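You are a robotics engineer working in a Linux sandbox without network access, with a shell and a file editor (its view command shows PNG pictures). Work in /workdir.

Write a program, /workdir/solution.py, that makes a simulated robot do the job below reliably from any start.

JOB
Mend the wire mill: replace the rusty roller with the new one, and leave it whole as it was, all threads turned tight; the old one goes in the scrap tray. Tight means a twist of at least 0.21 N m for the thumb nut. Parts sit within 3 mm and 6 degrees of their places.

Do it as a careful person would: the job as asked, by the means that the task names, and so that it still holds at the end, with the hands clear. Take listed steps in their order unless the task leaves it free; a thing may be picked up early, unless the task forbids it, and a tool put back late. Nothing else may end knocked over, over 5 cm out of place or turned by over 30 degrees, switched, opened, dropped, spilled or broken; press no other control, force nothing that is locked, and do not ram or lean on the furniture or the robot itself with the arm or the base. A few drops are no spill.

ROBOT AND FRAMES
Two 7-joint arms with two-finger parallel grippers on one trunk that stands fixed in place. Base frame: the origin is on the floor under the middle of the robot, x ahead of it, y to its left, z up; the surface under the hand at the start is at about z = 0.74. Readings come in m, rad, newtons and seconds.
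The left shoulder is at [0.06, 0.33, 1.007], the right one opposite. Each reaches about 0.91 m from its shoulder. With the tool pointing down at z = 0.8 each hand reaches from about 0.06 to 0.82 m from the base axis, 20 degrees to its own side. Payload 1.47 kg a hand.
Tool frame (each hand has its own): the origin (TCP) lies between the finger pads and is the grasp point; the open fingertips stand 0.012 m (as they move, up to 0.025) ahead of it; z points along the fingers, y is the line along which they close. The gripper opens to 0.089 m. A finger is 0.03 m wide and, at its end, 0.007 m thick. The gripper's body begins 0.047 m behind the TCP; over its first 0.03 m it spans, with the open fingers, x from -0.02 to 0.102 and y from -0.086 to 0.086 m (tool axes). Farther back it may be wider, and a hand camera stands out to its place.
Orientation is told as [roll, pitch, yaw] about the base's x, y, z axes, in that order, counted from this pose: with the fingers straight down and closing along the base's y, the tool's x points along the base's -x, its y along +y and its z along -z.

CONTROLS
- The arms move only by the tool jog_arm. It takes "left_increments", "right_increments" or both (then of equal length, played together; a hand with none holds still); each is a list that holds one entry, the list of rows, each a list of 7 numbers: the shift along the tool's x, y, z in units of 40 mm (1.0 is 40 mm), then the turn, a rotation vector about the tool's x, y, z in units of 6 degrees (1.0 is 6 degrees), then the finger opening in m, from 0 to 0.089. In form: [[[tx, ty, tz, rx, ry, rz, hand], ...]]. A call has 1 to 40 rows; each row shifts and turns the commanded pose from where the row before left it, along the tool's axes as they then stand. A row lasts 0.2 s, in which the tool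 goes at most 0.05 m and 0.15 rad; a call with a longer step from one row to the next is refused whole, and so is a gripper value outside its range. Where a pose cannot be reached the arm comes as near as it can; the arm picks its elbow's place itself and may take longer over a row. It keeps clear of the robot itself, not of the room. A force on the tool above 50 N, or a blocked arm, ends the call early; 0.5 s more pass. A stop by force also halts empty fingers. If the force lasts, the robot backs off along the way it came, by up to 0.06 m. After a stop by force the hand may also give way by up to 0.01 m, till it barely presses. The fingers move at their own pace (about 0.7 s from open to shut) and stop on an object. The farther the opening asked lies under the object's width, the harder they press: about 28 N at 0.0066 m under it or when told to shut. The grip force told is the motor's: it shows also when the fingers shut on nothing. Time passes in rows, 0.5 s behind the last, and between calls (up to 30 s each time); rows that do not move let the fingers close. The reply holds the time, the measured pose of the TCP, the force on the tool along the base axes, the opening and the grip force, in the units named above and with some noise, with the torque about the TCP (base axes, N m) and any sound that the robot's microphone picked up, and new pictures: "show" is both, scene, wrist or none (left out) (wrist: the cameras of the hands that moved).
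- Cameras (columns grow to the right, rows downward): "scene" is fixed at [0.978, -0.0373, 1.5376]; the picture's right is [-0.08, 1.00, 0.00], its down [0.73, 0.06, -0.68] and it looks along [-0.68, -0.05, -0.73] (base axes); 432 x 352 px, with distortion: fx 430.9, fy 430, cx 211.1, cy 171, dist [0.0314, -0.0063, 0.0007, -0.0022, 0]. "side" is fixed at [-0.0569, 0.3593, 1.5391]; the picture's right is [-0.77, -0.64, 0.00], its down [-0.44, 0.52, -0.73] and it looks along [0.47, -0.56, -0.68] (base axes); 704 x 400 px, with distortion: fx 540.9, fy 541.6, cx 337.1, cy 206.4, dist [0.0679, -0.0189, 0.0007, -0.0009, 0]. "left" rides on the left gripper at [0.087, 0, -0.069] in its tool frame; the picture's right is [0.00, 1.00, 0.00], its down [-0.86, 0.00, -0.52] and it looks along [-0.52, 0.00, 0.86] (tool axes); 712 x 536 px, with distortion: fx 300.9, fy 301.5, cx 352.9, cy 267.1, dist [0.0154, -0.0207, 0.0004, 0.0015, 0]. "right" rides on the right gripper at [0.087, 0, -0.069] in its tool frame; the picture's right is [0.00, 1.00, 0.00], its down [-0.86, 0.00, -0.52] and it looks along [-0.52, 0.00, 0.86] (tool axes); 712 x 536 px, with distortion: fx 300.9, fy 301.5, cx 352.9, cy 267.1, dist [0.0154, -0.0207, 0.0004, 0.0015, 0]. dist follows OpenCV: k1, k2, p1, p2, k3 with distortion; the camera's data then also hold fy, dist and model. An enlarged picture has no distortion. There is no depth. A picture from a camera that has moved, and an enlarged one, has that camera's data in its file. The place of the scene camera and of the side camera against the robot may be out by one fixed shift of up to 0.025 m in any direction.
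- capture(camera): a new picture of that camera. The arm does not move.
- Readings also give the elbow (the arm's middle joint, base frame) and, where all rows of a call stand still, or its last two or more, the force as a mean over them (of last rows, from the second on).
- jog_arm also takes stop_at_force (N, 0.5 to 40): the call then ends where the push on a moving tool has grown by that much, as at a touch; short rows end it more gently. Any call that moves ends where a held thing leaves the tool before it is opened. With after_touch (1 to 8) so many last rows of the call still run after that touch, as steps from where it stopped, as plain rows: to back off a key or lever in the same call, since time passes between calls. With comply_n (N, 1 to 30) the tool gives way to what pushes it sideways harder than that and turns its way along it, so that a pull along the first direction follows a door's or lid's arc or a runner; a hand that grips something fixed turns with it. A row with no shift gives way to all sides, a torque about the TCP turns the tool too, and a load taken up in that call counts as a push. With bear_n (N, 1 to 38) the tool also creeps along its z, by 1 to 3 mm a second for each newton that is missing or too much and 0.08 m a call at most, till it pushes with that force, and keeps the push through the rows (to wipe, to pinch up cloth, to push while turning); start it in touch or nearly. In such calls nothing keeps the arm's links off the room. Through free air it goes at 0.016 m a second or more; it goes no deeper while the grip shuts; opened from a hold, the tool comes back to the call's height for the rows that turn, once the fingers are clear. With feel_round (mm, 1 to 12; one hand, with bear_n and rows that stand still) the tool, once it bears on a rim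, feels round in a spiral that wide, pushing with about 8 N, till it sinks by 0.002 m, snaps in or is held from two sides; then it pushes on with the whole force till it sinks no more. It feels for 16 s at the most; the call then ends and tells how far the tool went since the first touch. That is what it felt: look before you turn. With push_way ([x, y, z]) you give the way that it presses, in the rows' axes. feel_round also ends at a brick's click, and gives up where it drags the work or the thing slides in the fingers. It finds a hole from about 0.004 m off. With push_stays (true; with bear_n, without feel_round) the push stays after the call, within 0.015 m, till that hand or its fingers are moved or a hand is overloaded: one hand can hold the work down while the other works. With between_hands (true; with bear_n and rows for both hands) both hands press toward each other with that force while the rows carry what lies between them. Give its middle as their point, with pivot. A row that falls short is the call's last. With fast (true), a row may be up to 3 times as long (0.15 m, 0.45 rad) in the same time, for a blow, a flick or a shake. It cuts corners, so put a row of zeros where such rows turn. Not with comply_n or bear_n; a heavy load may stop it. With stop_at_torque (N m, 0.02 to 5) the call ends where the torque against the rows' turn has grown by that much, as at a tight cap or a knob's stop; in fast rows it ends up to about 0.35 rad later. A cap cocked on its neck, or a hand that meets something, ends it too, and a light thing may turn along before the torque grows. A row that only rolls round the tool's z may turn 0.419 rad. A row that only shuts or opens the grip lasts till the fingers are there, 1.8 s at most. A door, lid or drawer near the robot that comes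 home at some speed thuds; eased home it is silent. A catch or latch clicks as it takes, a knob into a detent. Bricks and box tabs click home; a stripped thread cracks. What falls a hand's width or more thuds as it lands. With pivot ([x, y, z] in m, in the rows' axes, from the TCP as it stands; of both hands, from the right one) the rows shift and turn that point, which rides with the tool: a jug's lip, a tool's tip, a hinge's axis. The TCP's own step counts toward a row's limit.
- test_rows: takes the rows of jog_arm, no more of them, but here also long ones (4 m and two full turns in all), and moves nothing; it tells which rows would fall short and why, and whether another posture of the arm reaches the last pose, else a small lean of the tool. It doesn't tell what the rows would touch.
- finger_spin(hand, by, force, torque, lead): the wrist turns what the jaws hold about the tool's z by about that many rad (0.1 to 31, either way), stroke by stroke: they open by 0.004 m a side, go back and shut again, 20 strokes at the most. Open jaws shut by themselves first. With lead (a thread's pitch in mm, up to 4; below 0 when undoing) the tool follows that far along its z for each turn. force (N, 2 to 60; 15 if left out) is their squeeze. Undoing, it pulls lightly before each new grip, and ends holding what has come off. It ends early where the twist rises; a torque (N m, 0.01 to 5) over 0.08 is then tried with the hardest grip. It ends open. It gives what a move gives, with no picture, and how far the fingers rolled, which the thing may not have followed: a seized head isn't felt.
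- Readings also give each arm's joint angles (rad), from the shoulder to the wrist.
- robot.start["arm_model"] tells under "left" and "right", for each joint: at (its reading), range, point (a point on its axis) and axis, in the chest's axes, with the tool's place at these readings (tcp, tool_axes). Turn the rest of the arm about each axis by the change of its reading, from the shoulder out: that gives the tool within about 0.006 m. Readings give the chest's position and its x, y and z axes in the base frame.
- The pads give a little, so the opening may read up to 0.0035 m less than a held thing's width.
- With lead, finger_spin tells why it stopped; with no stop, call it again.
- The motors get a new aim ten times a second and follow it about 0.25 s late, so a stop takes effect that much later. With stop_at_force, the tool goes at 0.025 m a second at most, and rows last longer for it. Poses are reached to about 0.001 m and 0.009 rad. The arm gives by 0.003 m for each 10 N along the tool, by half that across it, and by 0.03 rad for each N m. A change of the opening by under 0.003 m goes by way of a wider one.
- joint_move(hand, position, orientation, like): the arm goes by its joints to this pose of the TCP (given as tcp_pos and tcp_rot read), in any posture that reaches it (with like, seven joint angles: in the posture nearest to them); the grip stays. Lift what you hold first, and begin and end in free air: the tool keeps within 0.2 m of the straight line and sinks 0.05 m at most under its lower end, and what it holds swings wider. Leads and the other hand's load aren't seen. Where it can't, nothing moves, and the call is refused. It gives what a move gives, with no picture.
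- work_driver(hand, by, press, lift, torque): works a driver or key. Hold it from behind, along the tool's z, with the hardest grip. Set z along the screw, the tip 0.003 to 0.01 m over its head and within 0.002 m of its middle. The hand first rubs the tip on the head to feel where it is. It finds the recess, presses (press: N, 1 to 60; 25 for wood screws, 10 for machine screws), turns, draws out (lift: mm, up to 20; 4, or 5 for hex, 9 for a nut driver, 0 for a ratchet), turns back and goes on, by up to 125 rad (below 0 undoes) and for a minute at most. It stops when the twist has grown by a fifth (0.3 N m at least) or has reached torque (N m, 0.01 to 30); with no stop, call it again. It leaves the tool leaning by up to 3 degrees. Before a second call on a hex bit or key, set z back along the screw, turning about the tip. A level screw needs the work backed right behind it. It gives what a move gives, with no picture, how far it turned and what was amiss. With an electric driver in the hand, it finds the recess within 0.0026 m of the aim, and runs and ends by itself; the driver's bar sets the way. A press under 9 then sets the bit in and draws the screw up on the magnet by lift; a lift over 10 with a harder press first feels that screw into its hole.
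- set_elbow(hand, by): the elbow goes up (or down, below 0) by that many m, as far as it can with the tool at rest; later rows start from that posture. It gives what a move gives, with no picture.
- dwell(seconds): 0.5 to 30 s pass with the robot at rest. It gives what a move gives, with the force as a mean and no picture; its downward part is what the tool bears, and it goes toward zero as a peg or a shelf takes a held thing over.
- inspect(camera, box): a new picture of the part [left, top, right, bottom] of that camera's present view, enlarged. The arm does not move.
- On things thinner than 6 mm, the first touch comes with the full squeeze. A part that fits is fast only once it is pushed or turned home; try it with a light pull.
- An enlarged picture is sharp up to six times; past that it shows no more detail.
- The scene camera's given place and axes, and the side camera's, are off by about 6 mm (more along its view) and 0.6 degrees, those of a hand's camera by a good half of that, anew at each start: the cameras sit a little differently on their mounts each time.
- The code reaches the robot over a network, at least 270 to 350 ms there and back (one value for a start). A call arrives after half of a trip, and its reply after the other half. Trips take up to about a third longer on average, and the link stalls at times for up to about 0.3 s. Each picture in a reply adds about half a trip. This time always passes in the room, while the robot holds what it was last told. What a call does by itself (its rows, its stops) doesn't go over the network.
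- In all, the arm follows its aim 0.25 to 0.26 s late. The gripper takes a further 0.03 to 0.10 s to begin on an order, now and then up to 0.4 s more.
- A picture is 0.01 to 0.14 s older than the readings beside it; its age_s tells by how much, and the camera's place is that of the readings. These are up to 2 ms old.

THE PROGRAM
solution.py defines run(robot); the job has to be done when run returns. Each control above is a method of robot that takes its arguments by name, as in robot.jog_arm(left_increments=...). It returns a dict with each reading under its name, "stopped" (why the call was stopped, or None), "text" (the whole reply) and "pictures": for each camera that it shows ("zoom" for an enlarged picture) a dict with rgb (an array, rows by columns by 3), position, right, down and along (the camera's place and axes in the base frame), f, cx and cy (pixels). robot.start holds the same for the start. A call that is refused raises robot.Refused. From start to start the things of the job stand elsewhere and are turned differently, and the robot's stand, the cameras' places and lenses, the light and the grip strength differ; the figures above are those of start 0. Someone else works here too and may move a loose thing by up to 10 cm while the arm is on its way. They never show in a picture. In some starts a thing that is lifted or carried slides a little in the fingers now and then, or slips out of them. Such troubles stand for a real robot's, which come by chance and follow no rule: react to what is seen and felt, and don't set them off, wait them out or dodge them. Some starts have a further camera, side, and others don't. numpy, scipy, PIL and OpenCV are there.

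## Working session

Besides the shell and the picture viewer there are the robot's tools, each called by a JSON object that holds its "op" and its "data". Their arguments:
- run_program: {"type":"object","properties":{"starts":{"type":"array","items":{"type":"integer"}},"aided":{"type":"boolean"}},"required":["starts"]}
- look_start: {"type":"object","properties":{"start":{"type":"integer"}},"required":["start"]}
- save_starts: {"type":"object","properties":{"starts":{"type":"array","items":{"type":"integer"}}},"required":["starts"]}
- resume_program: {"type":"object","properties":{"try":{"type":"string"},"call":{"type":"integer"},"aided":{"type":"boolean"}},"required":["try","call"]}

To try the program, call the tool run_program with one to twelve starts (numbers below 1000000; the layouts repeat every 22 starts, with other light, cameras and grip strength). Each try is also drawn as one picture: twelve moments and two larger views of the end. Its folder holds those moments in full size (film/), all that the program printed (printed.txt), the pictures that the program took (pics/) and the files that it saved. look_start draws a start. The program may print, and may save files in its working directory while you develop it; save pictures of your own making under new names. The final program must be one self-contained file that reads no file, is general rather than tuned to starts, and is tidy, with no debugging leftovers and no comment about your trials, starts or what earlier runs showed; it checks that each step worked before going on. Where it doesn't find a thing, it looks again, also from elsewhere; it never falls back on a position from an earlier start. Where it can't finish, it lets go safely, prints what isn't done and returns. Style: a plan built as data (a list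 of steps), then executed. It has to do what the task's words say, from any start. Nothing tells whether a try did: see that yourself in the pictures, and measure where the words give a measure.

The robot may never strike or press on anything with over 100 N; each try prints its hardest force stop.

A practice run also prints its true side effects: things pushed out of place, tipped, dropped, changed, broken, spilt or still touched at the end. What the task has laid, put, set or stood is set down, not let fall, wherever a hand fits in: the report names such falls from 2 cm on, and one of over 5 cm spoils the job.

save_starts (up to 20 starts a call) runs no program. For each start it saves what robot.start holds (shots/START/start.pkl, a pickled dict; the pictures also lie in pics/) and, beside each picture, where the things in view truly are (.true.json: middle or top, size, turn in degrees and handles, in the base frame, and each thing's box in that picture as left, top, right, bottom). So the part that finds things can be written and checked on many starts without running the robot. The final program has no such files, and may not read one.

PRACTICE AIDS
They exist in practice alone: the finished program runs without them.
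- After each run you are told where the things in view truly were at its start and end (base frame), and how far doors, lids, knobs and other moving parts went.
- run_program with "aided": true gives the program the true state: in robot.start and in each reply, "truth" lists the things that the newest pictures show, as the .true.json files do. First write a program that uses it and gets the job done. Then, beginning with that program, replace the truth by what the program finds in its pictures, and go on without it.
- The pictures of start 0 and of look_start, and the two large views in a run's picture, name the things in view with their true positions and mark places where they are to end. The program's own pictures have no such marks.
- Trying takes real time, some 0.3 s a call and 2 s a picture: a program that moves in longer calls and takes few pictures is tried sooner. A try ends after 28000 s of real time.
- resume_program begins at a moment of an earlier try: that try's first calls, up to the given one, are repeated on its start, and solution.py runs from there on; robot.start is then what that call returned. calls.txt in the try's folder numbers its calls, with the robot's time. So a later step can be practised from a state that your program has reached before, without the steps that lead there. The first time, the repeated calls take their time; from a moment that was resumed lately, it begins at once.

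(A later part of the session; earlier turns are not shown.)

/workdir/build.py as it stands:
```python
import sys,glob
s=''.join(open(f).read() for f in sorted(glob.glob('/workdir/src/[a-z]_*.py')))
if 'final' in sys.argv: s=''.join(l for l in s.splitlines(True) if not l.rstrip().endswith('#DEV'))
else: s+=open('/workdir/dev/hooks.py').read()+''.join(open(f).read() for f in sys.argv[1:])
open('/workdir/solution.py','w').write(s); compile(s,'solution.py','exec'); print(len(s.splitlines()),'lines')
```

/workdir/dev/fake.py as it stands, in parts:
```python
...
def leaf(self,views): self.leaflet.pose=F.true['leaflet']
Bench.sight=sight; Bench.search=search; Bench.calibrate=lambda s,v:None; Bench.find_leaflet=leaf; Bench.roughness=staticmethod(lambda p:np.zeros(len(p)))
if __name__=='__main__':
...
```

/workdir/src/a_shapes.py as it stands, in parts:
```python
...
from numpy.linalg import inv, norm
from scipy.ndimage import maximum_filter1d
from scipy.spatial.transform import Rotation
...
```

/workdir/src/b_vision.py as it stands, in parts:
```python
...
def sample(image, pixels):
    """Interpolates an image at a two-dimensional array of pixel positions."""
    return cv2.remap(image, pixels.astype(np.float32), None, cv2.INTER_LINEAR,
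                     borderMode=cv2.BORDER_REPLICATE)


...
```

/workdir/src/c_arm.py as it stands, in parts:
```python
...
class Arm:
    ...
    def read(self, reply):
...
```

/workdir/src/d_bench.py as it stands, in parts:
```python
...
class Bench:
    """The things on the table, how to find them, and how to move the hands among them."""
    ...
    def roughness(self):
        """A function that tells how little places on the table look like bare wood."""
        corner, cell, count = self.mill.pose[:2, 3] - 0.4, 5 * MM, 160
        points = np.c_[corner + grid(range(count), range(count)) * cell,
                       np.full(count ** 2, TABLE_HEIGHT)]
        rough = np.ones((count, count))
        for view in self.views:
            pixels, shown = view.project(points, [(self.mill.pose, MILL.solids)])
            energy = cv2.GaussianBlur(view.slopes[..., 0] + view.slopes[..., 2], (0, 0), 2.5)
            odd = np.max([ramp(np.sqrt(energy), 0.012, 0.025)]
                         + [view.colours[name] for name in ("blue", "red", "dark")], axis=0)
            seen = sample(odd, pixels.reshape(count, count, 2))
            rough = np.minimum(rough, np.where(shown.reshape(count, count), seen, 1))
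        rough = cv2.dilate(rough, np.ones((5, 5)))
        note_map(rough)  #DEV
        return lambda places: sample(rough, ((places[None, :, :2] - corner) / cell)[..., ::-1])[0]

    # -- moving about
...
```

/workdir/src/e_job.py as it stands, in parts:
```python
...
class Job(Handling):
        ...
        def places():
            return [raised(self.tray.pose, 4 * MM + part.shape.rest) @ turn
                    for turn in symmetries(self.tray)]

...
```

```bash
cd /workdir && python3 - <<'E'
p='src/d_bench.py'; s=open(p).read()
s=s.replace('''        return lambda places: sample(rough, ((places[None, :, :2] - corner) / cell)[..., ::-1])[0]
''','''        return lambda places: map_coordinates(rough, (places[:, :2] - corner).T / cell, order=0,
                                              mode="nearest")
''')
open(p,'w').write(s)
p='src/a_shapes.py'; s=open(p).read()
s=s.replace("from scipy.ndimage import maximum_filter1d","from scipy.ndimage import map_coordinates, maximum_filter1d")
open(p,'w').write(s)
p='dev/fake.py'; s=open(p).read()
s=s.replace("; Bench.roughness=staticmethod(lambda p:np.zeros(len(p)))","")
open(p,'w').write(s)
E
python3 build.py && OMP_NUM_THREADS=1 FK=/tmp/fk python3 dev/fake.py "[0]"; cut -c1-230 runs/020_start11/log.txt | head -150
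```

```text
1740 lines
0     fitter right sim 593 picks 6 high 15 gap (np.float64(0.0149), 230) wind 149 cpu 17
   0.0 #0       truth new roller (0.494, 0.245, 0.755) -139.0 0
   0.0 #0       truth grooved roller (0.668, 0.138, 0.846) -45.0 0
   0.0 #0       truth mill bridge (0.665, 0.141, 0.869) -45.0 0
   0.0 #0       truth thumb nut (0.609, 0.197, 0.885) -45.0 0
   0.0 #0       truth thumb nut (0.721, 0.086, 0.885) -45.0 0
   0.0 #0       truth rusty roller (0.668, 0.138, 0.815) -45.0 0
   0.0 #0 ===== find the mill, the scrap tray and the new roller
   3.6 #1     jog l 0 swing [0.3321, 0.4568, 1.1] [   0.1   -0.3 -155. ] F [0.2, -0.3, 0.2] Tz -0.02 w 0.0889 0.0 q [-0.43 -0.59 -0.    2.19 -0.    1.55  0.  ] 
   7.4 #2     jog r 0 swing [0.3315, -0.4569, 1.0996] [ -0.2   0.1 155. ] F [0.2, 0.2, 0.3] Tz -0.01 w 0.0888 0.0 q [-0.41 -0.6  -0.02  2.2  -0.01  1.54  0.01] 
   7.4 #2   sight mill edges 0.62 colours 0.70 [-2.349  1.858 -0.155  0.     0.     0.016]
   7.4 #2   sight mill edges 0.58 colours 0.50 [ 6.02  -4.687 -0.196 -0.    -0.     4.908]
   7.4 #2   sight mill edges 0.15 colours 0.44 [-13.45   -3.512  -0.213   0.     -0.      1.799]
   7.4 #2   sight mill edges 0.18 colours 0.13 [-3.429  3.983 -0.055  0.     0.     7.094]
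   7.4 #2   sight mill edges 0.21 colours 0.38 [ 3.842  4.4    0.12  -0.     0.    -2.556]
   7.4 #2   sight mill edges 0.62 colours 0.71 [ 0.005  0.044 -0.118  0.     0.    -0.013]
   7.4 #2   sight mill edges 0.62 colours 0.70 [ 0.096  0.045 -0.114  0.     0.    -3.893]
   7.4 #2   sight mill edges 0.62 colours 0.71 [ 0.2    0.119 -0.162  0.     0.     3.913]
   7.4 #2   sight mill edges 0.58 colours 0.50 [-0.045 -0.015 -0.124 -0.    -0.    -0.087]
   7.4 #2   sight mill edges 0.58 colours 0.51 [-0.04  -0.021 -0.107 -0.    -0.    -3.959]
   7.4 #2   sight mill edges 0.58 colours 0.50 [-0.235 -0.09  -0.167 -0.    -0.     3.844]
   7.4 #2 search mill 0.80 (0.6680 0.1403 0.7397 y-45 p0 r0)
   7.4 #2 travel left lack 0.0000 rows 26 top 1.100 [109. 187. 178. 173.] [ 0.636 -0.302  1.05   1.047]
  18.9 #3     jog l 26  [0.6672, 0.14, 1.0503] [ 0.2 -0.4 42.7] F [0.1, -0.3, -0.2] Tz 0.0 w 0.0889 0.2 q [ 0.16  0.67  0.28  0.87 -0.18  1.62 -2.02] 
  18.9 #4       truth wire mill leaflet (0.91, 0.235, 0.873) -27.0 0
  18.9 #4       truth scrap tray (0.728, -0.113, 0.752) -45.0 0
  18.9 #4 view left 0
  18.9 #4 travel left lack 0.0000 rows 13 top 1.050 [ 49.  53.  53. 131.] [ 0.636 -0.302  1.05   2.443]
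  22.8 #5     jog l 13  [0.6671, 0.1407, 1.0509] [  0.    0.1 122.7] F [-0.3, 0.1, -0.2] Tz -0.02 w 0.0889 0.1 q [ 0.26  0.66  0.08  0.87 -0.05  1.61 -0.68] 
  22.8 #6 view left 1
  22.8 #6 travel left lack 0.0000 rows 13 top 1.051 [ 49.  53.  53. 131.] [ 0.636 -0.302  1.05   3.84 ]
  26.7 #7     jog l 13  [0.6672, 0.1391, 1.0487] [   0.1    0.  -157.2] F [-0.4, -0.3, -0.3] Tz -0.01 w 0.0889 0.0 q [ 0.37  0.66 -0.13  0.88  0.08  1.6   0.67] 
  26.7 #8 view left 2
  26.7 #8 travel left lack 0.0000 rows 13 top 1.050 [ 49.  53.  53. 131.] [ 0.636 -0.302  1.05   5.236]
  30.6 #9     jog l 13  [0.6684, 0.1396, 1.0504] [  0.1  -0.1 -77.2] F [-0.8, -0.2, 0.6] Tz -0.01 w 0.0889 0.0 q [ 0.47  0.68 -0.33  0.87  0.21  1.62  2.01] 
  30.6 #10 view left 3
  30.6 #10   sight mill edges 0.57 colours 0.68 [-0.556 -5.261 -2.611  0.    -0.    -0.296]
  30.6 #10   sight mill edges 0.63 colours 0.72 [-7.123 -5.583 -2.997 -0.    -0.    -0.143]
  30.6 #10   sight mill edges 0.64 colours 0.76 [-8.551  1.17  -2.607 -0.    -0.    -0.248]
  30.6 #10   sight mill edges 0.64 colours 0.74 [-2.506  4.038 -3.144  0.     0.    -0.102]
  30.6 #10   sight mill edges 0.52 colours 0.68 [ 0.626  5.265 -2.646 -0.     0.    -0.325]
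  30.6 #10   sight mill edges 0.61 colours 0.48 [ 7.127  5.593 -2.972  0.     0.    -0.025]
  30.6 #10   sight mill edges 0.65 colours 0.53 [ 8.768 -1.148 -2.932  0.    -0.    -0.272]
  30.6 #10   sight mill edges 0.60 colours 0.42 [ 2.498 -4.04  -3.117 -0.    -0.    -0.179]
  30.6 #10 calibrate [np.float64(0.58), np.float64(0.64), np.float64(0.65), np.float64(0.65), np.float64(0.63), np.float64(0.65)]
  30.6 #10 mill [ 0.664  0.142  0.74  -0.    -0.    -0.785] [np.float64(0.57), np.float64(0.64), np.float64(0.65), np.float64(0.65), np.float64(0.63), np.float64(0.64)] [ 1.694 -1.95  -4.782  0.206 -0.012 -0.205] [-0.908  1.479  5
  30.6 #10 leaflet [(np.float64(0.74), [0.104, 0.236, 0.349]), (np.float64(0.74), [0.104, 0.236, 0.349]), (np.float64(0.67), [0.113, 0.245, 0.262]), (np.float64(0.55), [-0.033, 0.184, 0.349]), (np.float64(0.55), [-0.047, 0.189, 0.
  30.6 #10   sight scrap tray edges 0.59 colours 0.99 [ 1.654  2.534 -0.007 -0.     0.    -0.301]
  30.6 #10   sight scrap tray edges 0.58 colours 0.99 [-1.646 -2.564 -0.005  0.    -0.    -0.355]
  30.6 #10   sight scrap tray edges 0.36 colours 0.63 [-0.312 -1.736 -0.046 -0.    -0.     4.344]
  30.6 #10   sight scrap tray edges 0.36 colours 0.63 [ 0.202  1.525 -0.055  0.     0.     4.009]
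  30.6 #10   sight scrap tray edges 0.38 colours 0.80 [13.599  0.35   0.067  0.     0.    -0.457]
  30.6 #10   sight scrap tray edges 0.59 colours 0.99 [-0.128  0.082 -0.012 -0.     0.     0.042]
  30.6 #10   sight scrap tray edges 0.59 colours 0.99 [-0.123  0.133 -0.044 -0.     0.    -3.437]
  30.6 #10   sight scrap tray edges 0.57 colours 1.00 [ 0.003 -0.186  0.019 -0.     0.     3.02 ]
  30.6 #10   sight scrap tray edges 0.58 colours 0.99 [ 0.009 -0.178 -0.004  0.    -0.    -0.025]
  30.6 #10   sight scrap tray edges 0.59 colours 0.99 [ 0.14  -0.158 -0.05   0.    -0.    -3.387]
  30.6 #10   sight scrap tray edges 0.55 colours 1.00 [-0.077  0.15   0.028  0.    -0.     2.819]
  30.6 #10 search scrap tray 0.84 (0.7265 -0.1095 0.7399 y135 p0 r-0)
  30.6 #10   sight new roller edges 0.60 colours 0.92 [-0.58  -7.956  0.022  0.     0.     5.929]
  30.6 #10   sight new roller edges 0.40 colours 0.67 [3.286 3.945 0.021 0.    0.    2.807]
  30.6 #10   sight new roller edges 0.27 colours 0.50 [ 0.634  0.955 -0.026  0.     0.    -0.585]
  30.6 #10   sight new roller edges 0.36 colours 0.50 [ 9.572 -0.402  0.141 -0.     0.    -2.155]
  30.6 #10   sight new roller edges 0.11 colours 0.16 [  1.889 -11.851  -0.175   0.      0.     -3.429]
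  30.6 #10   sight new roller edges 0.60 colours 0.92 [ 0.184 -0.154  0.001  0.     0.     0.375]
  30.6 #10   sight new roller edges 0.59 colours 0.92 [ 0.273 -0.351  0.002  0.    -0.    -3.214]
  30.6 #10   sight new roller edges 0.58 colours 0.92 [ 0.015  0.125 -0.009 -0.     0.     3.594]
  30.6 #10   sight new roller edges 0.53 colours 0.68 [-0.719  0.219  0.009 -0.     0.     0.251]
  30.6 #10   sight new roller edges 0.52 colours 0.68 [-0.673  0.389  0.01  -0.     0.    -3.126]
  30.6 #10   sight new roller edges 0.54 colours 0.69 [-0.718  0.009 -0.003 -0.    -0.     3.658]
  30.6 #10 search new roller 0.83 (0.4975 0.2487 0.7553 y-139 p0 r0)
  30.6 #10 ===== unscrew the crank-side nut
  30.6 #10 travel left lack 0.0000 rows 36 top 1.050 [119. 142. 111. 194.] [ 0.695 -0.354  0.949  1.222]
  58.6 #11     jog l 39  [0.7129, 0.0898, 0.9489] [ 0.2 -0.1 49.9] F [-0.6, 0.8, 0.2] Tz 0.02 w 0.0889 0.0 q [ 0.3   1.06  0.2   0.47 -0.18  1.62 -1.88] 
  59.9 #12     jog l 1  [0.7129, 0.0898, 0.9488] [ 0.2 -0.1 50. ] F [-0.1, 0.0, -0.1] Tz 0.03 w 0.0475 0.0 q [ 0.3   1.06  0.2   0.47 -0.18  1.62 -1.87] 
  61.3 #13     jog l 2  [0.7172, 0.0872, 0.9295] [-0.2  0.2 49.5] F [-0.3, -0.1, 0.4] Tz -0.02 w 0.0475 0.0 q [ 0.29  1.04  0.21  0.56 -0.18  1.54 -1.88] 
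  61.3 #13 settle [ 0.277  0.118 -0.5    0.172  0.172  0.238]
  63.3 #14     jog l 6 {'stop_at_force': 5} [0.7207, 0.0861, 0.9035] [ 0.2 -0.1 49.5] F [1.2, -0.2, 0.9] Tz 0.0 w 0.0475 0.1 q [ 0.29  1.06  0.2   0.61 -0.18  1.48 -1.87] 
  64.9 #15     jog l 3  [0.7208, 0.086, 0.9038] [ 0.1 -0.1  7.7] F [-0.4, -0.3, 0.0] Tz 0.0 w 0.041 0.0 q [ 0.26  1.06  0.3   0.63 -0.26  1.48 -2.58] 
  64.9 #15 settle [-0.595 -0.429  0.2   -0.115 -0.115 -0.   ]
  66.1 #16     jog l 1  [0.7207, 0.0857, 0.9035] [ 0.1 -0.1  7.9] F [0.4, 0.0, 0.2] Tz 0.03 w 0.0316 28.1 q [ 0.26  1.06  0.3   0.63 -0.26  1.48 -2.57] 
  69.4 #17     jog l 13  [0.7204, 0.0852, 0.9043] [  0.   -0.1 -55.6] F [0.1, 0.9, 0.6] Tz 0.04 w 0.0316 27.3 q [ 0.47  1.06 -0.35  0.62  0.3   1.49  2.44] 
  69.4 #17 stroke crank-side nut turned -5.01 height 1.00 False
  74.0 #18     jog l 14  [0.7206, 0.0861, 0.9037] [ 0.  -0.1 15.6] F [0.4, -0.1, 0.0] Tz 0.02 w 0.0407 0.2 q [ 0.25  1.06  0.32  0.63 -0.28  1.48 -2.43] 
  75.7 #19     jog l 1  [0.7203, 0.086, 0.906] [ 0.   0.  15.6] F [-0.3, 0.0, -0.3] Tz -0.02 w 0.0407 0.1 q [ 0.25  1.06  0.32  0.62 -0.28  1.49 -2.44] 
  76.7 #20     jog l 1  [0.7203, 0.087, 0.9049] [ 0.  -0.1 15.6] F [0.2, -0.1, -0.1] Tz -0.01 w 0.0407 0.1 q [ 0.24  1.05  0.32  0.64 -0.28  1.48 -2.43] 
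  76.7 #20 settle [-0.318  0.592  0.097  0.    -0.115  0.   ]
  77.9 #21     jog l 1  [0.72, 0.0855, 0.9045] [ 0.   0.3 15.6] F [1.7, -2.4, -0.1] Tz -0.02 w 0.0314 27.8 q [ 0.25  1.07  0.32  0.61 -0.28  1.49 -2.44] 
  81.2 #22     jog l 13  [0.7202, 0.086, 0.9052] [ -0.2   0.2 -55.6] F [-2.2, 0.5, -0.2] Tz -0.06 w 0.0314 28.3 q [ 0.45  1.08 -0.31  0.59  0.27  1.5   2.45] 
  81.2 #22 stroke crank-side nut turned -4.88 height 1.97 False
  85.0 #23     jog l 14  [0.7201, 0.0869, 0.9052] [ 0.2  0.3 14.9] F [0.0, 0.2, 0.2] Tz 0.01 w 0.0412 0.1 q [ 0.25  1.08  0.34  0.59 -0.3   1.51 -2.45] 
  86.0 #24     jog l 1  [0.7204, 0.0861, 0.907] [ 0.  -0.2 15. ] F [-0.1, -0.3, 0.9] Tz -0.03 w 0.0412 0.0 q [ 0.24  1.05  0.34  0.63 -0.3   1.48 -2.44] 
  87.0 #25     jog l 1  [0.7205, 0.0857, 0.9056] [ 0.  -0.2 15. ] F [0.0, -0.4, 0.0] Tz 0.0 w 0.0412 0.0 q [ 0.24  1.05  0.34  0.64 -0.3   1.48 -2.44] 
  87.0 #25 settle [-0.17  -0.712  0.369 -0.    -0.172 -0.115]
  88.2 #26     jog l 1  [0.7206, 0.0853, 0.9059] [ 0.  -0.2 15. ] F [-0.6, 0.0, 0.3] Tz 0.03 w 0.0308 27.2 q [ 0.24  1.05  0.34  0.64 -0.3   1.48 -2.44] 
  91.6 #27     jog l 13  [0.7205, 0.0855, 0.9064] [  0.1  -0.4 -56.2] F [5.0, -3.1, -0.8] Tz -0.04 w 0.0296 23.7 q [ 0.46  1.04 -0.31  0.66  0.27  1.46  2.43] 
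  91.6 #27 stroke crank-side nut turned -4.87 height 2.94 False
  95.9 #28     jog l 14  [0.7194, 0.0859, 0.9066] [ 0.   0.1 14.9] F [-0.2, -0.7, -0.6] Tz 0.03 w 0.0408 0.0 q [ 0.24  1.06  0.35  0.63 -0.3   1.49 -2.44] 
  96.9 #29     jog l 1  [0.7207, 0.0859, 0.9073] [-0.1  0.  15.1] F [0.8, -0.9, 0.0] Tz 0.0 w 0.0408 0.0 q [ 0.24  1.07  0.35  0.6  -0.3   1.5  -2.44] 
  96.9 #29 settle [-0.414 -0.57  -0.362  0.115 -0.    -0.229]
  98.0 #30     jog l 1  [0.7206, 0.0856, 0.9075] [-0.1  0.  15.1] F [-0.1, -1.7, -0.3] Tz 0.0 w 0.0318 27.9 q [ 0.24  1.07  0.35  0.6  -0.3   1.5  -2.44] 
 101.4 #31     jog l 13  [0.7206, 0.0856, 0.9086] [  0.2  -0.3 -56.3] F [0.0, -1.0, -1.7] Tz 0.02 w 0.0318 28.0 q [ 0.45  1.04 -0.3   0.64  0.26  1.48  2.44] 
 101.4 #31 stroke crank-side nut turned -4.88 height 3.91 False
 105.2 #32     jog l 14  [0.7208, 0.0856, 0.9099] [-0.1  0.1 14.7] F [-0.3, -1.5, -0.1] Tz -0.02 w 0.0412 0.1 q [ 0.25  1.08  0.35  0.58 -0.3   1.51 -2.45] 
 106.2 #33     jog l 1  [0.72, 0.0875, 0.9073] [-0.1  0.1 15. ] F [0.3, 0.2, 0.6] Tz -0.01 w 0.0412 0.0 q [ 0.24  1.05  0.35  0.63 -0.3   1.49 -2.44] 
 107.2 #34     jog l 1  [0.7193, 0.0859, 0.9079] [-0.1 -0.4 14.9] F [0.2, -0.6, 0.5] Tz -0.04 w 0.0412 0.0 q [ 0.23  1.03  0.35  0.67 -0.3   1.46 -2.43] 
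 108.2 #35     jog l 1  [0.7209, 0.0868, 0.9077] [-0.1  0.1 14.4] F [0.3, -0.4, 0.6] Tz 0.0 w 0.0412 0.0 q [ 0.24  1.07  0.35  0.6  -0.3   1.5  -2.45] 
 108.2 #35 settle [-0.838  0.251  0.208  0.114  0.115  0.344]
 109.3 #36     jog l 1  [0.721, 0.0857, 0.9078] [-0.2  0.1 14.4] F [2.8, -1.7, 0.1] Tz -0.05 w 0.0308 27.0 q [ 0.24  1.07  0.35  0.6  -0.3   1.5  -2.45] 
 112.7 #37     jog l 13  [0.7207, 0.0853, 0.9085] [ -0.1   0.1 -55.6] F [0.1, -2.2, -1.7] Tz -0.04 w 0.0299 25.1 q [ 0.43  1.08 -0.27  0.56  0.24  1.52  2.46] 
 112.7 #37 stroke crank-side nut turned -4.92 height 4.89 False
 116.5 #38     jog l 14  [0.7212, 0.0865, 0.9098] [ 0.1 -0.1 13.8] F [0.5, -0.2, 1.2] Tz -0.02 w 0.041 0.1 q [ 0.25  1.08  0.34  0.57 -0.3   1.52 -2.47] 
 117.5 #39     jog l 1  [0.7202, 0.0863, 0.9078] [ 0.1  0.  14. ] F [0.8, -0.1, -0.9] Tz 0.0 w 0.041 0.1 q [ 0.24  1.06  0.34  0.61 -0.3   1.5  -2.46] 
 118.5 #40     jog l 1  [0.719, 0.0863, 0.9089] [ 0.2  0.  14. ] F [-0.3, -0.6, 0.8] Tz -0.01 w 0.041 0.1 q [ 0.24  1.06  0.34  0.62 -0.3   1.5  -2.46] 
 119.5 #41     jog l 1  [0.7212, 0.0865, 0.909] [-0.4  0.1 14. ] F [0.3, 0.5, 0.0] Tz 0.02 w 0.041 0.0 q [ 0.24  1.07  0.35  0.6  -0.3   1.5  -2.46] 
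 120.5 #42     jog l 1  [0.7201, 0.0862, 0.9092] [ 0.1  0.  13.5] F [0.0, 0.4, 0.5] Tz -0.04 w 0.041 0.1 q [ 0.25  1.07  0.34  0.6  -0.3   1.51 -2.47] 
 120.5 #42 settle [ 0.086 -0.128 -0.314 -0.115 -0.     0.286]
 121.6 #43     jog l 1  [0.7191, 0.0853, 0.9095] [ 0.   0.  13.5] F [-1.3, -2.9, 0.9] Tz -0.02 w 0.0317 27.9 q [ 0.24  1.06  0.35  0.62 -0.3   1.5  -2.46] 
 125.0 #44     jog l 13  [0.7198, 0.0867, 0.9101] [  0.    0.2 -56.1] F [-2.5, 0.4, -0.4] Tz 0.02 w 0.0317 27.9 q [ 0.44  1.07 -0.29  0.58  0.25  1.51  2.45] 
 125.0 #44 stroke crank-side nut turned -4.91 height 5.86 False
 126.6 #45     jog l 3 {'stop_at_force': 5} [0.7198, 0.0866, 0.9101] [  0.    0.4 -56.2] F [-1.3, 1.3, -0.8] Tz 0.0 w 0.0317 27.6 q [ 0.44  1.08 -0.29  0.56  0.25  1.52  2.45] stopped in row 3 (left hand): the force on the tool ch
 130.6 #46     jog l 14  [0.7202, 0.0862, 0.9102] [ 0.3  0.  14.3] F [0.4, 0.0, -0.3] Tz 0.01 w 0.0408 0.0 q [ 0.26  1.09  0.34  0.56 -0.3   1.53 -2.46] 
 130.6 #46 settle [-0.01  -0.152 -0.337 -0.286 -0.     0.   ]
 131.8 #47     jog l 1  [0.7205, 0.0857, 0.9098] [ 0.3  0.  14.4] F [2.1, -1.6, -0.1] Tz -0.03 w 0.0312 27.8 q [ 0.26  1.09  0.34  0.56 -0.3   1.53 -2.46] 
 135.4 #48     jog l 13  [0.7205, 0.0857, 0.9105] [  0.1   0.2 -55.6] F [5.1, -2.4, -0.4] Tz -0.01 w 0.0309 28.1 q [ 0.44  1.08 -0.28  0.57  0.24  1.52  2.46] 
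 135.4 #48 stroke crank-side nut turned -4.92 height 6.84 False
 137.0 #49     jog l 3 {'stop_at_force': 5} [0.7205, 0.0857, 0.9105] [  0.    0.3 -55.6] F [-0.2, -0.1, -0.8] Tz 0.02 w 0.0309 27.9 q [ 0.43  1.09 -0.28  0.53  0.24  1.53  2.46] stopped in row 3 (left hand): the force on the tool 
 141.1 #50     jog l 14  [0.7191, 0.0865, 0.9105] [ 0.1  0.2 14. ] F [-0.1, 0.3, 0.3] Tz 0.01 w 0.0407 0.0 q [ 0.24  1.07  0.35  0.6  -0.31  1.51 -2.46] 
 142.1 #51     jog l 1  [0.7201, 0.0864, 0.9115] [ 0.1  0.1 14.1] F [-0.1, 0.4, 0.5] Tz -0.02 w 0.0407 0.1 q [ 0.25  1.08  0.35  0.57 -0.31  1.52 -2.46] 
 142.1 #51 settle [ 0.038  0.067 -0.659 -0.114  0.115 -0.114]
 143.4 #52     jog l 1  [0.7202, 0.0856, 0.9114] [-0.1  0.1 14. ] F [0.8, -2.5, 0.3] Tz -0.01 w 0.031 27.9 q [ 0.25  1.08  0.35  0.57 -0.3   1.52 -2.46] 
 146.8 #53     jog l 13  [0.7206, 0.0861, 0.9119] [ -0.2   0.  -55.7] F [-0.8, 0.6, -0.1] Tz -0.04 w 0.031 27.9 q [ 0.43  1.08 -0.26  0.55  0.24  1.52  2.46] 
 146.8 #53 stroke crank-side nut turned -4.92 height 7.82 False
 148.5 #54     jog l 3 {'stop_at_force': 5} [0.7209, 0.086, 0.9175] [ -0.1   0.  -55.8] F [0.8, 0.1, -1.8] Tz -0.01 w 0.031 27.9 q [ 0.42  1.12 -0.26  0.47  0.23  1.57  2.47] 
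```

{"op": "run_program", "data": {"starts": [0,11,3,16], "aided": true}}

```text
start 0: the program ran to its end; ended at 859 s after 379 calls; force stops 0; side effects: none; picture: runs/021_start0/film.png
truly, at the start (base frame, m): new roller middle [0.517, 0.158, 0.755], turned -16.0 degrees; grooved roller middle [0.47, -0.075, 0.846], turned -90.0 degrees; mill bridge middle [0.47, -0.07, 0.869], turned -90.0 degrees; thumb nut middle [0.47, 0.009, 0.885], turned -90.0 degrees; thumb nut middle [0.47, -0.149, 0.885], turned -90.0 degrees; rusty roller middle [0.47, -0.075, 0.815], turned -90.0 degrees; scrap top [0.341, -0.032, 0.744], turned -92.0 degrees; scrap tray middle [0.341, -0.032, 0.752], turned -92.0 degrees; wire mill leaflet middle [0.698, -0.12, 0.873], turned -71.0 degrees
truly, at the end (base frame, m): new roller middle [0.47, -0.074, 0.815], turned -90.0 degrees; grooved roller middle [0.47, -0.075, 0.845], turned -90.0 degrees; mill bridge middle [0.47, -0.071, 0.868], turned -90.0 degrees; thumb nut middle [0.47, 0.009, 0.885], turned -30.0 degrees; thumb nut middle [0.47, -0.149, 0.885], turned 152.0 degrees; rusty roller middle [0.341, -0.036, 0.759], turned -92.0 degrees; scrap top [0.341, -0.032, 0.744], turned -92.0 degrees
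Could not put in the new roller: the new roller slipped out of the right hand.
Could not put back the bridge: the fingers missed the bridge.
The other nut bears 0.39 N m.
The crank-side nut bears 0.38 N m.
The mill is mended.
sim time 859.3 calls 379 cpu 82

start 11: the program ran to its end; ended at 821 s after 396 calls; force stops 0; side effects: none; picture: runs/021_start11/film.png
truly, at the start (base frame, m): new roller middle [0.494, 0.245, 0.755], turned -139.0 degrees; grooved roller middle [0.668, 0.138, 0.846], turned -45.0 degrees; mill bridge middle [0.665, 0.141, 0.869], turned -45.0 degrees; thumb nut middle [0.609, 0.197, 0.885], turned -45.0 degrees; thumb nut middle [0.721, 0.086, 0.885], turned -45.0 degrees; rusty roller middle [0.668, 0.138, 0.815], turned -45.0 degrees; scrap top [0.728, -0.113, 0.744], turned -45.0 degrees
truly, at the end (base frame, m): new roller middle [0.668, 0.138, 0.815], turned -45.0 degrees; grooved roller middle [0.668, 0.139, 0.845], turned -45.0 degrees; mill bridge middle [0.665, 0.142, 0.868], turned -45.0 degrees; thumb nut middle [0.609, 0.197, 0.885], turned 115.0 degrees; thumb nut middle [0.721, 0.086, 0.885], turned 52.0 degrees; rusty roller middle [0.726, -0.11, 0.759], turned 135.0 degrees; scrap top [0.728, -0.113, 0.744], turned -45.0 degrees
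The other nut bears 0.40 N m.
The crank-side nut bears 0.42 N m.
The mill is mended.
sim time 820.5 calls 396 cpu 53

start 3: the program ran to its end; ended at 337 s after 116 calls; force stops 0; side effects: none; picture: runs/021_start3/film.png
truly, at the start (base frame, m): new roller middle [0.637, -0.032, 0.755], turned -87.0 degrees; grooved roller middle [0.52, 0.075, 0.846], turned -90.0 degrees; mill bridge middle [0.52, 0.08, 0.869], turned -90.0 degrees; thumb nut middle [0.52, 0.159, 0.885], turned -90.0 degrees; thumb nut middle [0.52, 0.001, 0.885], turned -90.0 degrees; rusty roller middle [0.52, 0.075, 0.815], turned -90.0 degrees; scrap top [0.385, -0.145, 0.744], turned -90.0 degrees; scrap tray middle [0.385, -0.145, 0.752], turned -90.0 degrees
truly, at the end (base frame, m): new roller middle [0.637, -0.032, 0.755], turned -87.0 degrees; grooved roller middle [0.52, 0.075, 0.846], turned -90.0 degrees; mill bridge middle [0.435, 0.088, 0.748], turned -93.0 degrees; thumb nut middle [0.545, 0.282, 0.748], turned 90.0 degrees; thumb nut middle [0.635, 0.208, 0.748], turned 30.0 degrees; rusty roller middle [0.52, 0.075, 0.815], turned -90.0 degrees; scrap top [0.385, -0.145, 0.744], turned -90.0 degrees
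Could not lift off the bridge: the bridge slipped out of the left hand.
Could not lift off the bridge: no hand can get at the bridge.
Could not lift off the bridge: no hand can get at the bridge.
Could not lift off the bridge: no hand can get at the bridge.
Could not lift off the bridge: no hand can get at the bridge.
Could not lift off the bridge: no hand can get at the bridge.
Could not lift off the bridge: no hand can get at the bridge.
Could not lift off the bridge: no hand can get at the bridge.
Not done: lift off the bridge; take out the grooved roller; lay the rusty roller in the scrap tray; put in the new roller; put back the grooved roller; put back the bridge; screw on the crank-side nut; screw on the other nut; tighten the other nut; tighten the crank-side nut.
sim time 336.9 calls 116 cpu 78

start 16: the program ran to its end; ended at 870 s after 394 calls; force stops 0; side effects: none; picture: runs/021_start16/film.png
truly, at the start (base frame, m): new roller middle [0.547, 0.244, 0.755], turned 167.0 degrees; grooved roller middle [0.62, -0.025, 0.846], turned -90.0 degrees; mill bridge middle [0.62, -0.02, 0.869], turned -90.0 degrees; thumb nut middle [0.62, 0.059, 0.885], turned -90.0 degrees; thumb nut middle [0.62, -0.099, 0.885], turned -90.0 degrees; rusty roller middle [0.62, -0.025, 0.815], turned -90.0 degrees; scrap top [0.485, -0.245, 0.744], turned -90.0 degrees; scrap tray middle [0.485, -0.245, 0.752], turned -90.0 degrees
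truly, at the end (base frame, m): new roller middle [0.62, -0.024, 0.815], turned -90.0 degrees; grooved roller middle [0.62, -0.024, 0.845], turned -90.0 degrees; mill bridge middle [0.621, -0.02, 0.868], turned -90.0 degrees; thumb nut middle [0.62, 0.059, 0.885], turned -48.0 degrees; thumb nut middle [0.62, -0.099, 0.885], turned 1.0 degrees; rusty roller middle [0.486, -0.249, 0.759], turned -90.0 degrees; scrap top [0.485, -0.245, 0.744], turned -90.0 degrees; scrap tray middle [0.485, -0.245, 0.752], turned -90.0 degrees
The other nut bears 0.33 N m.
The crank-side nut bears 0.33 N m.
The mill is mended.
sim time 869.4 calls 394 cpu 62
```

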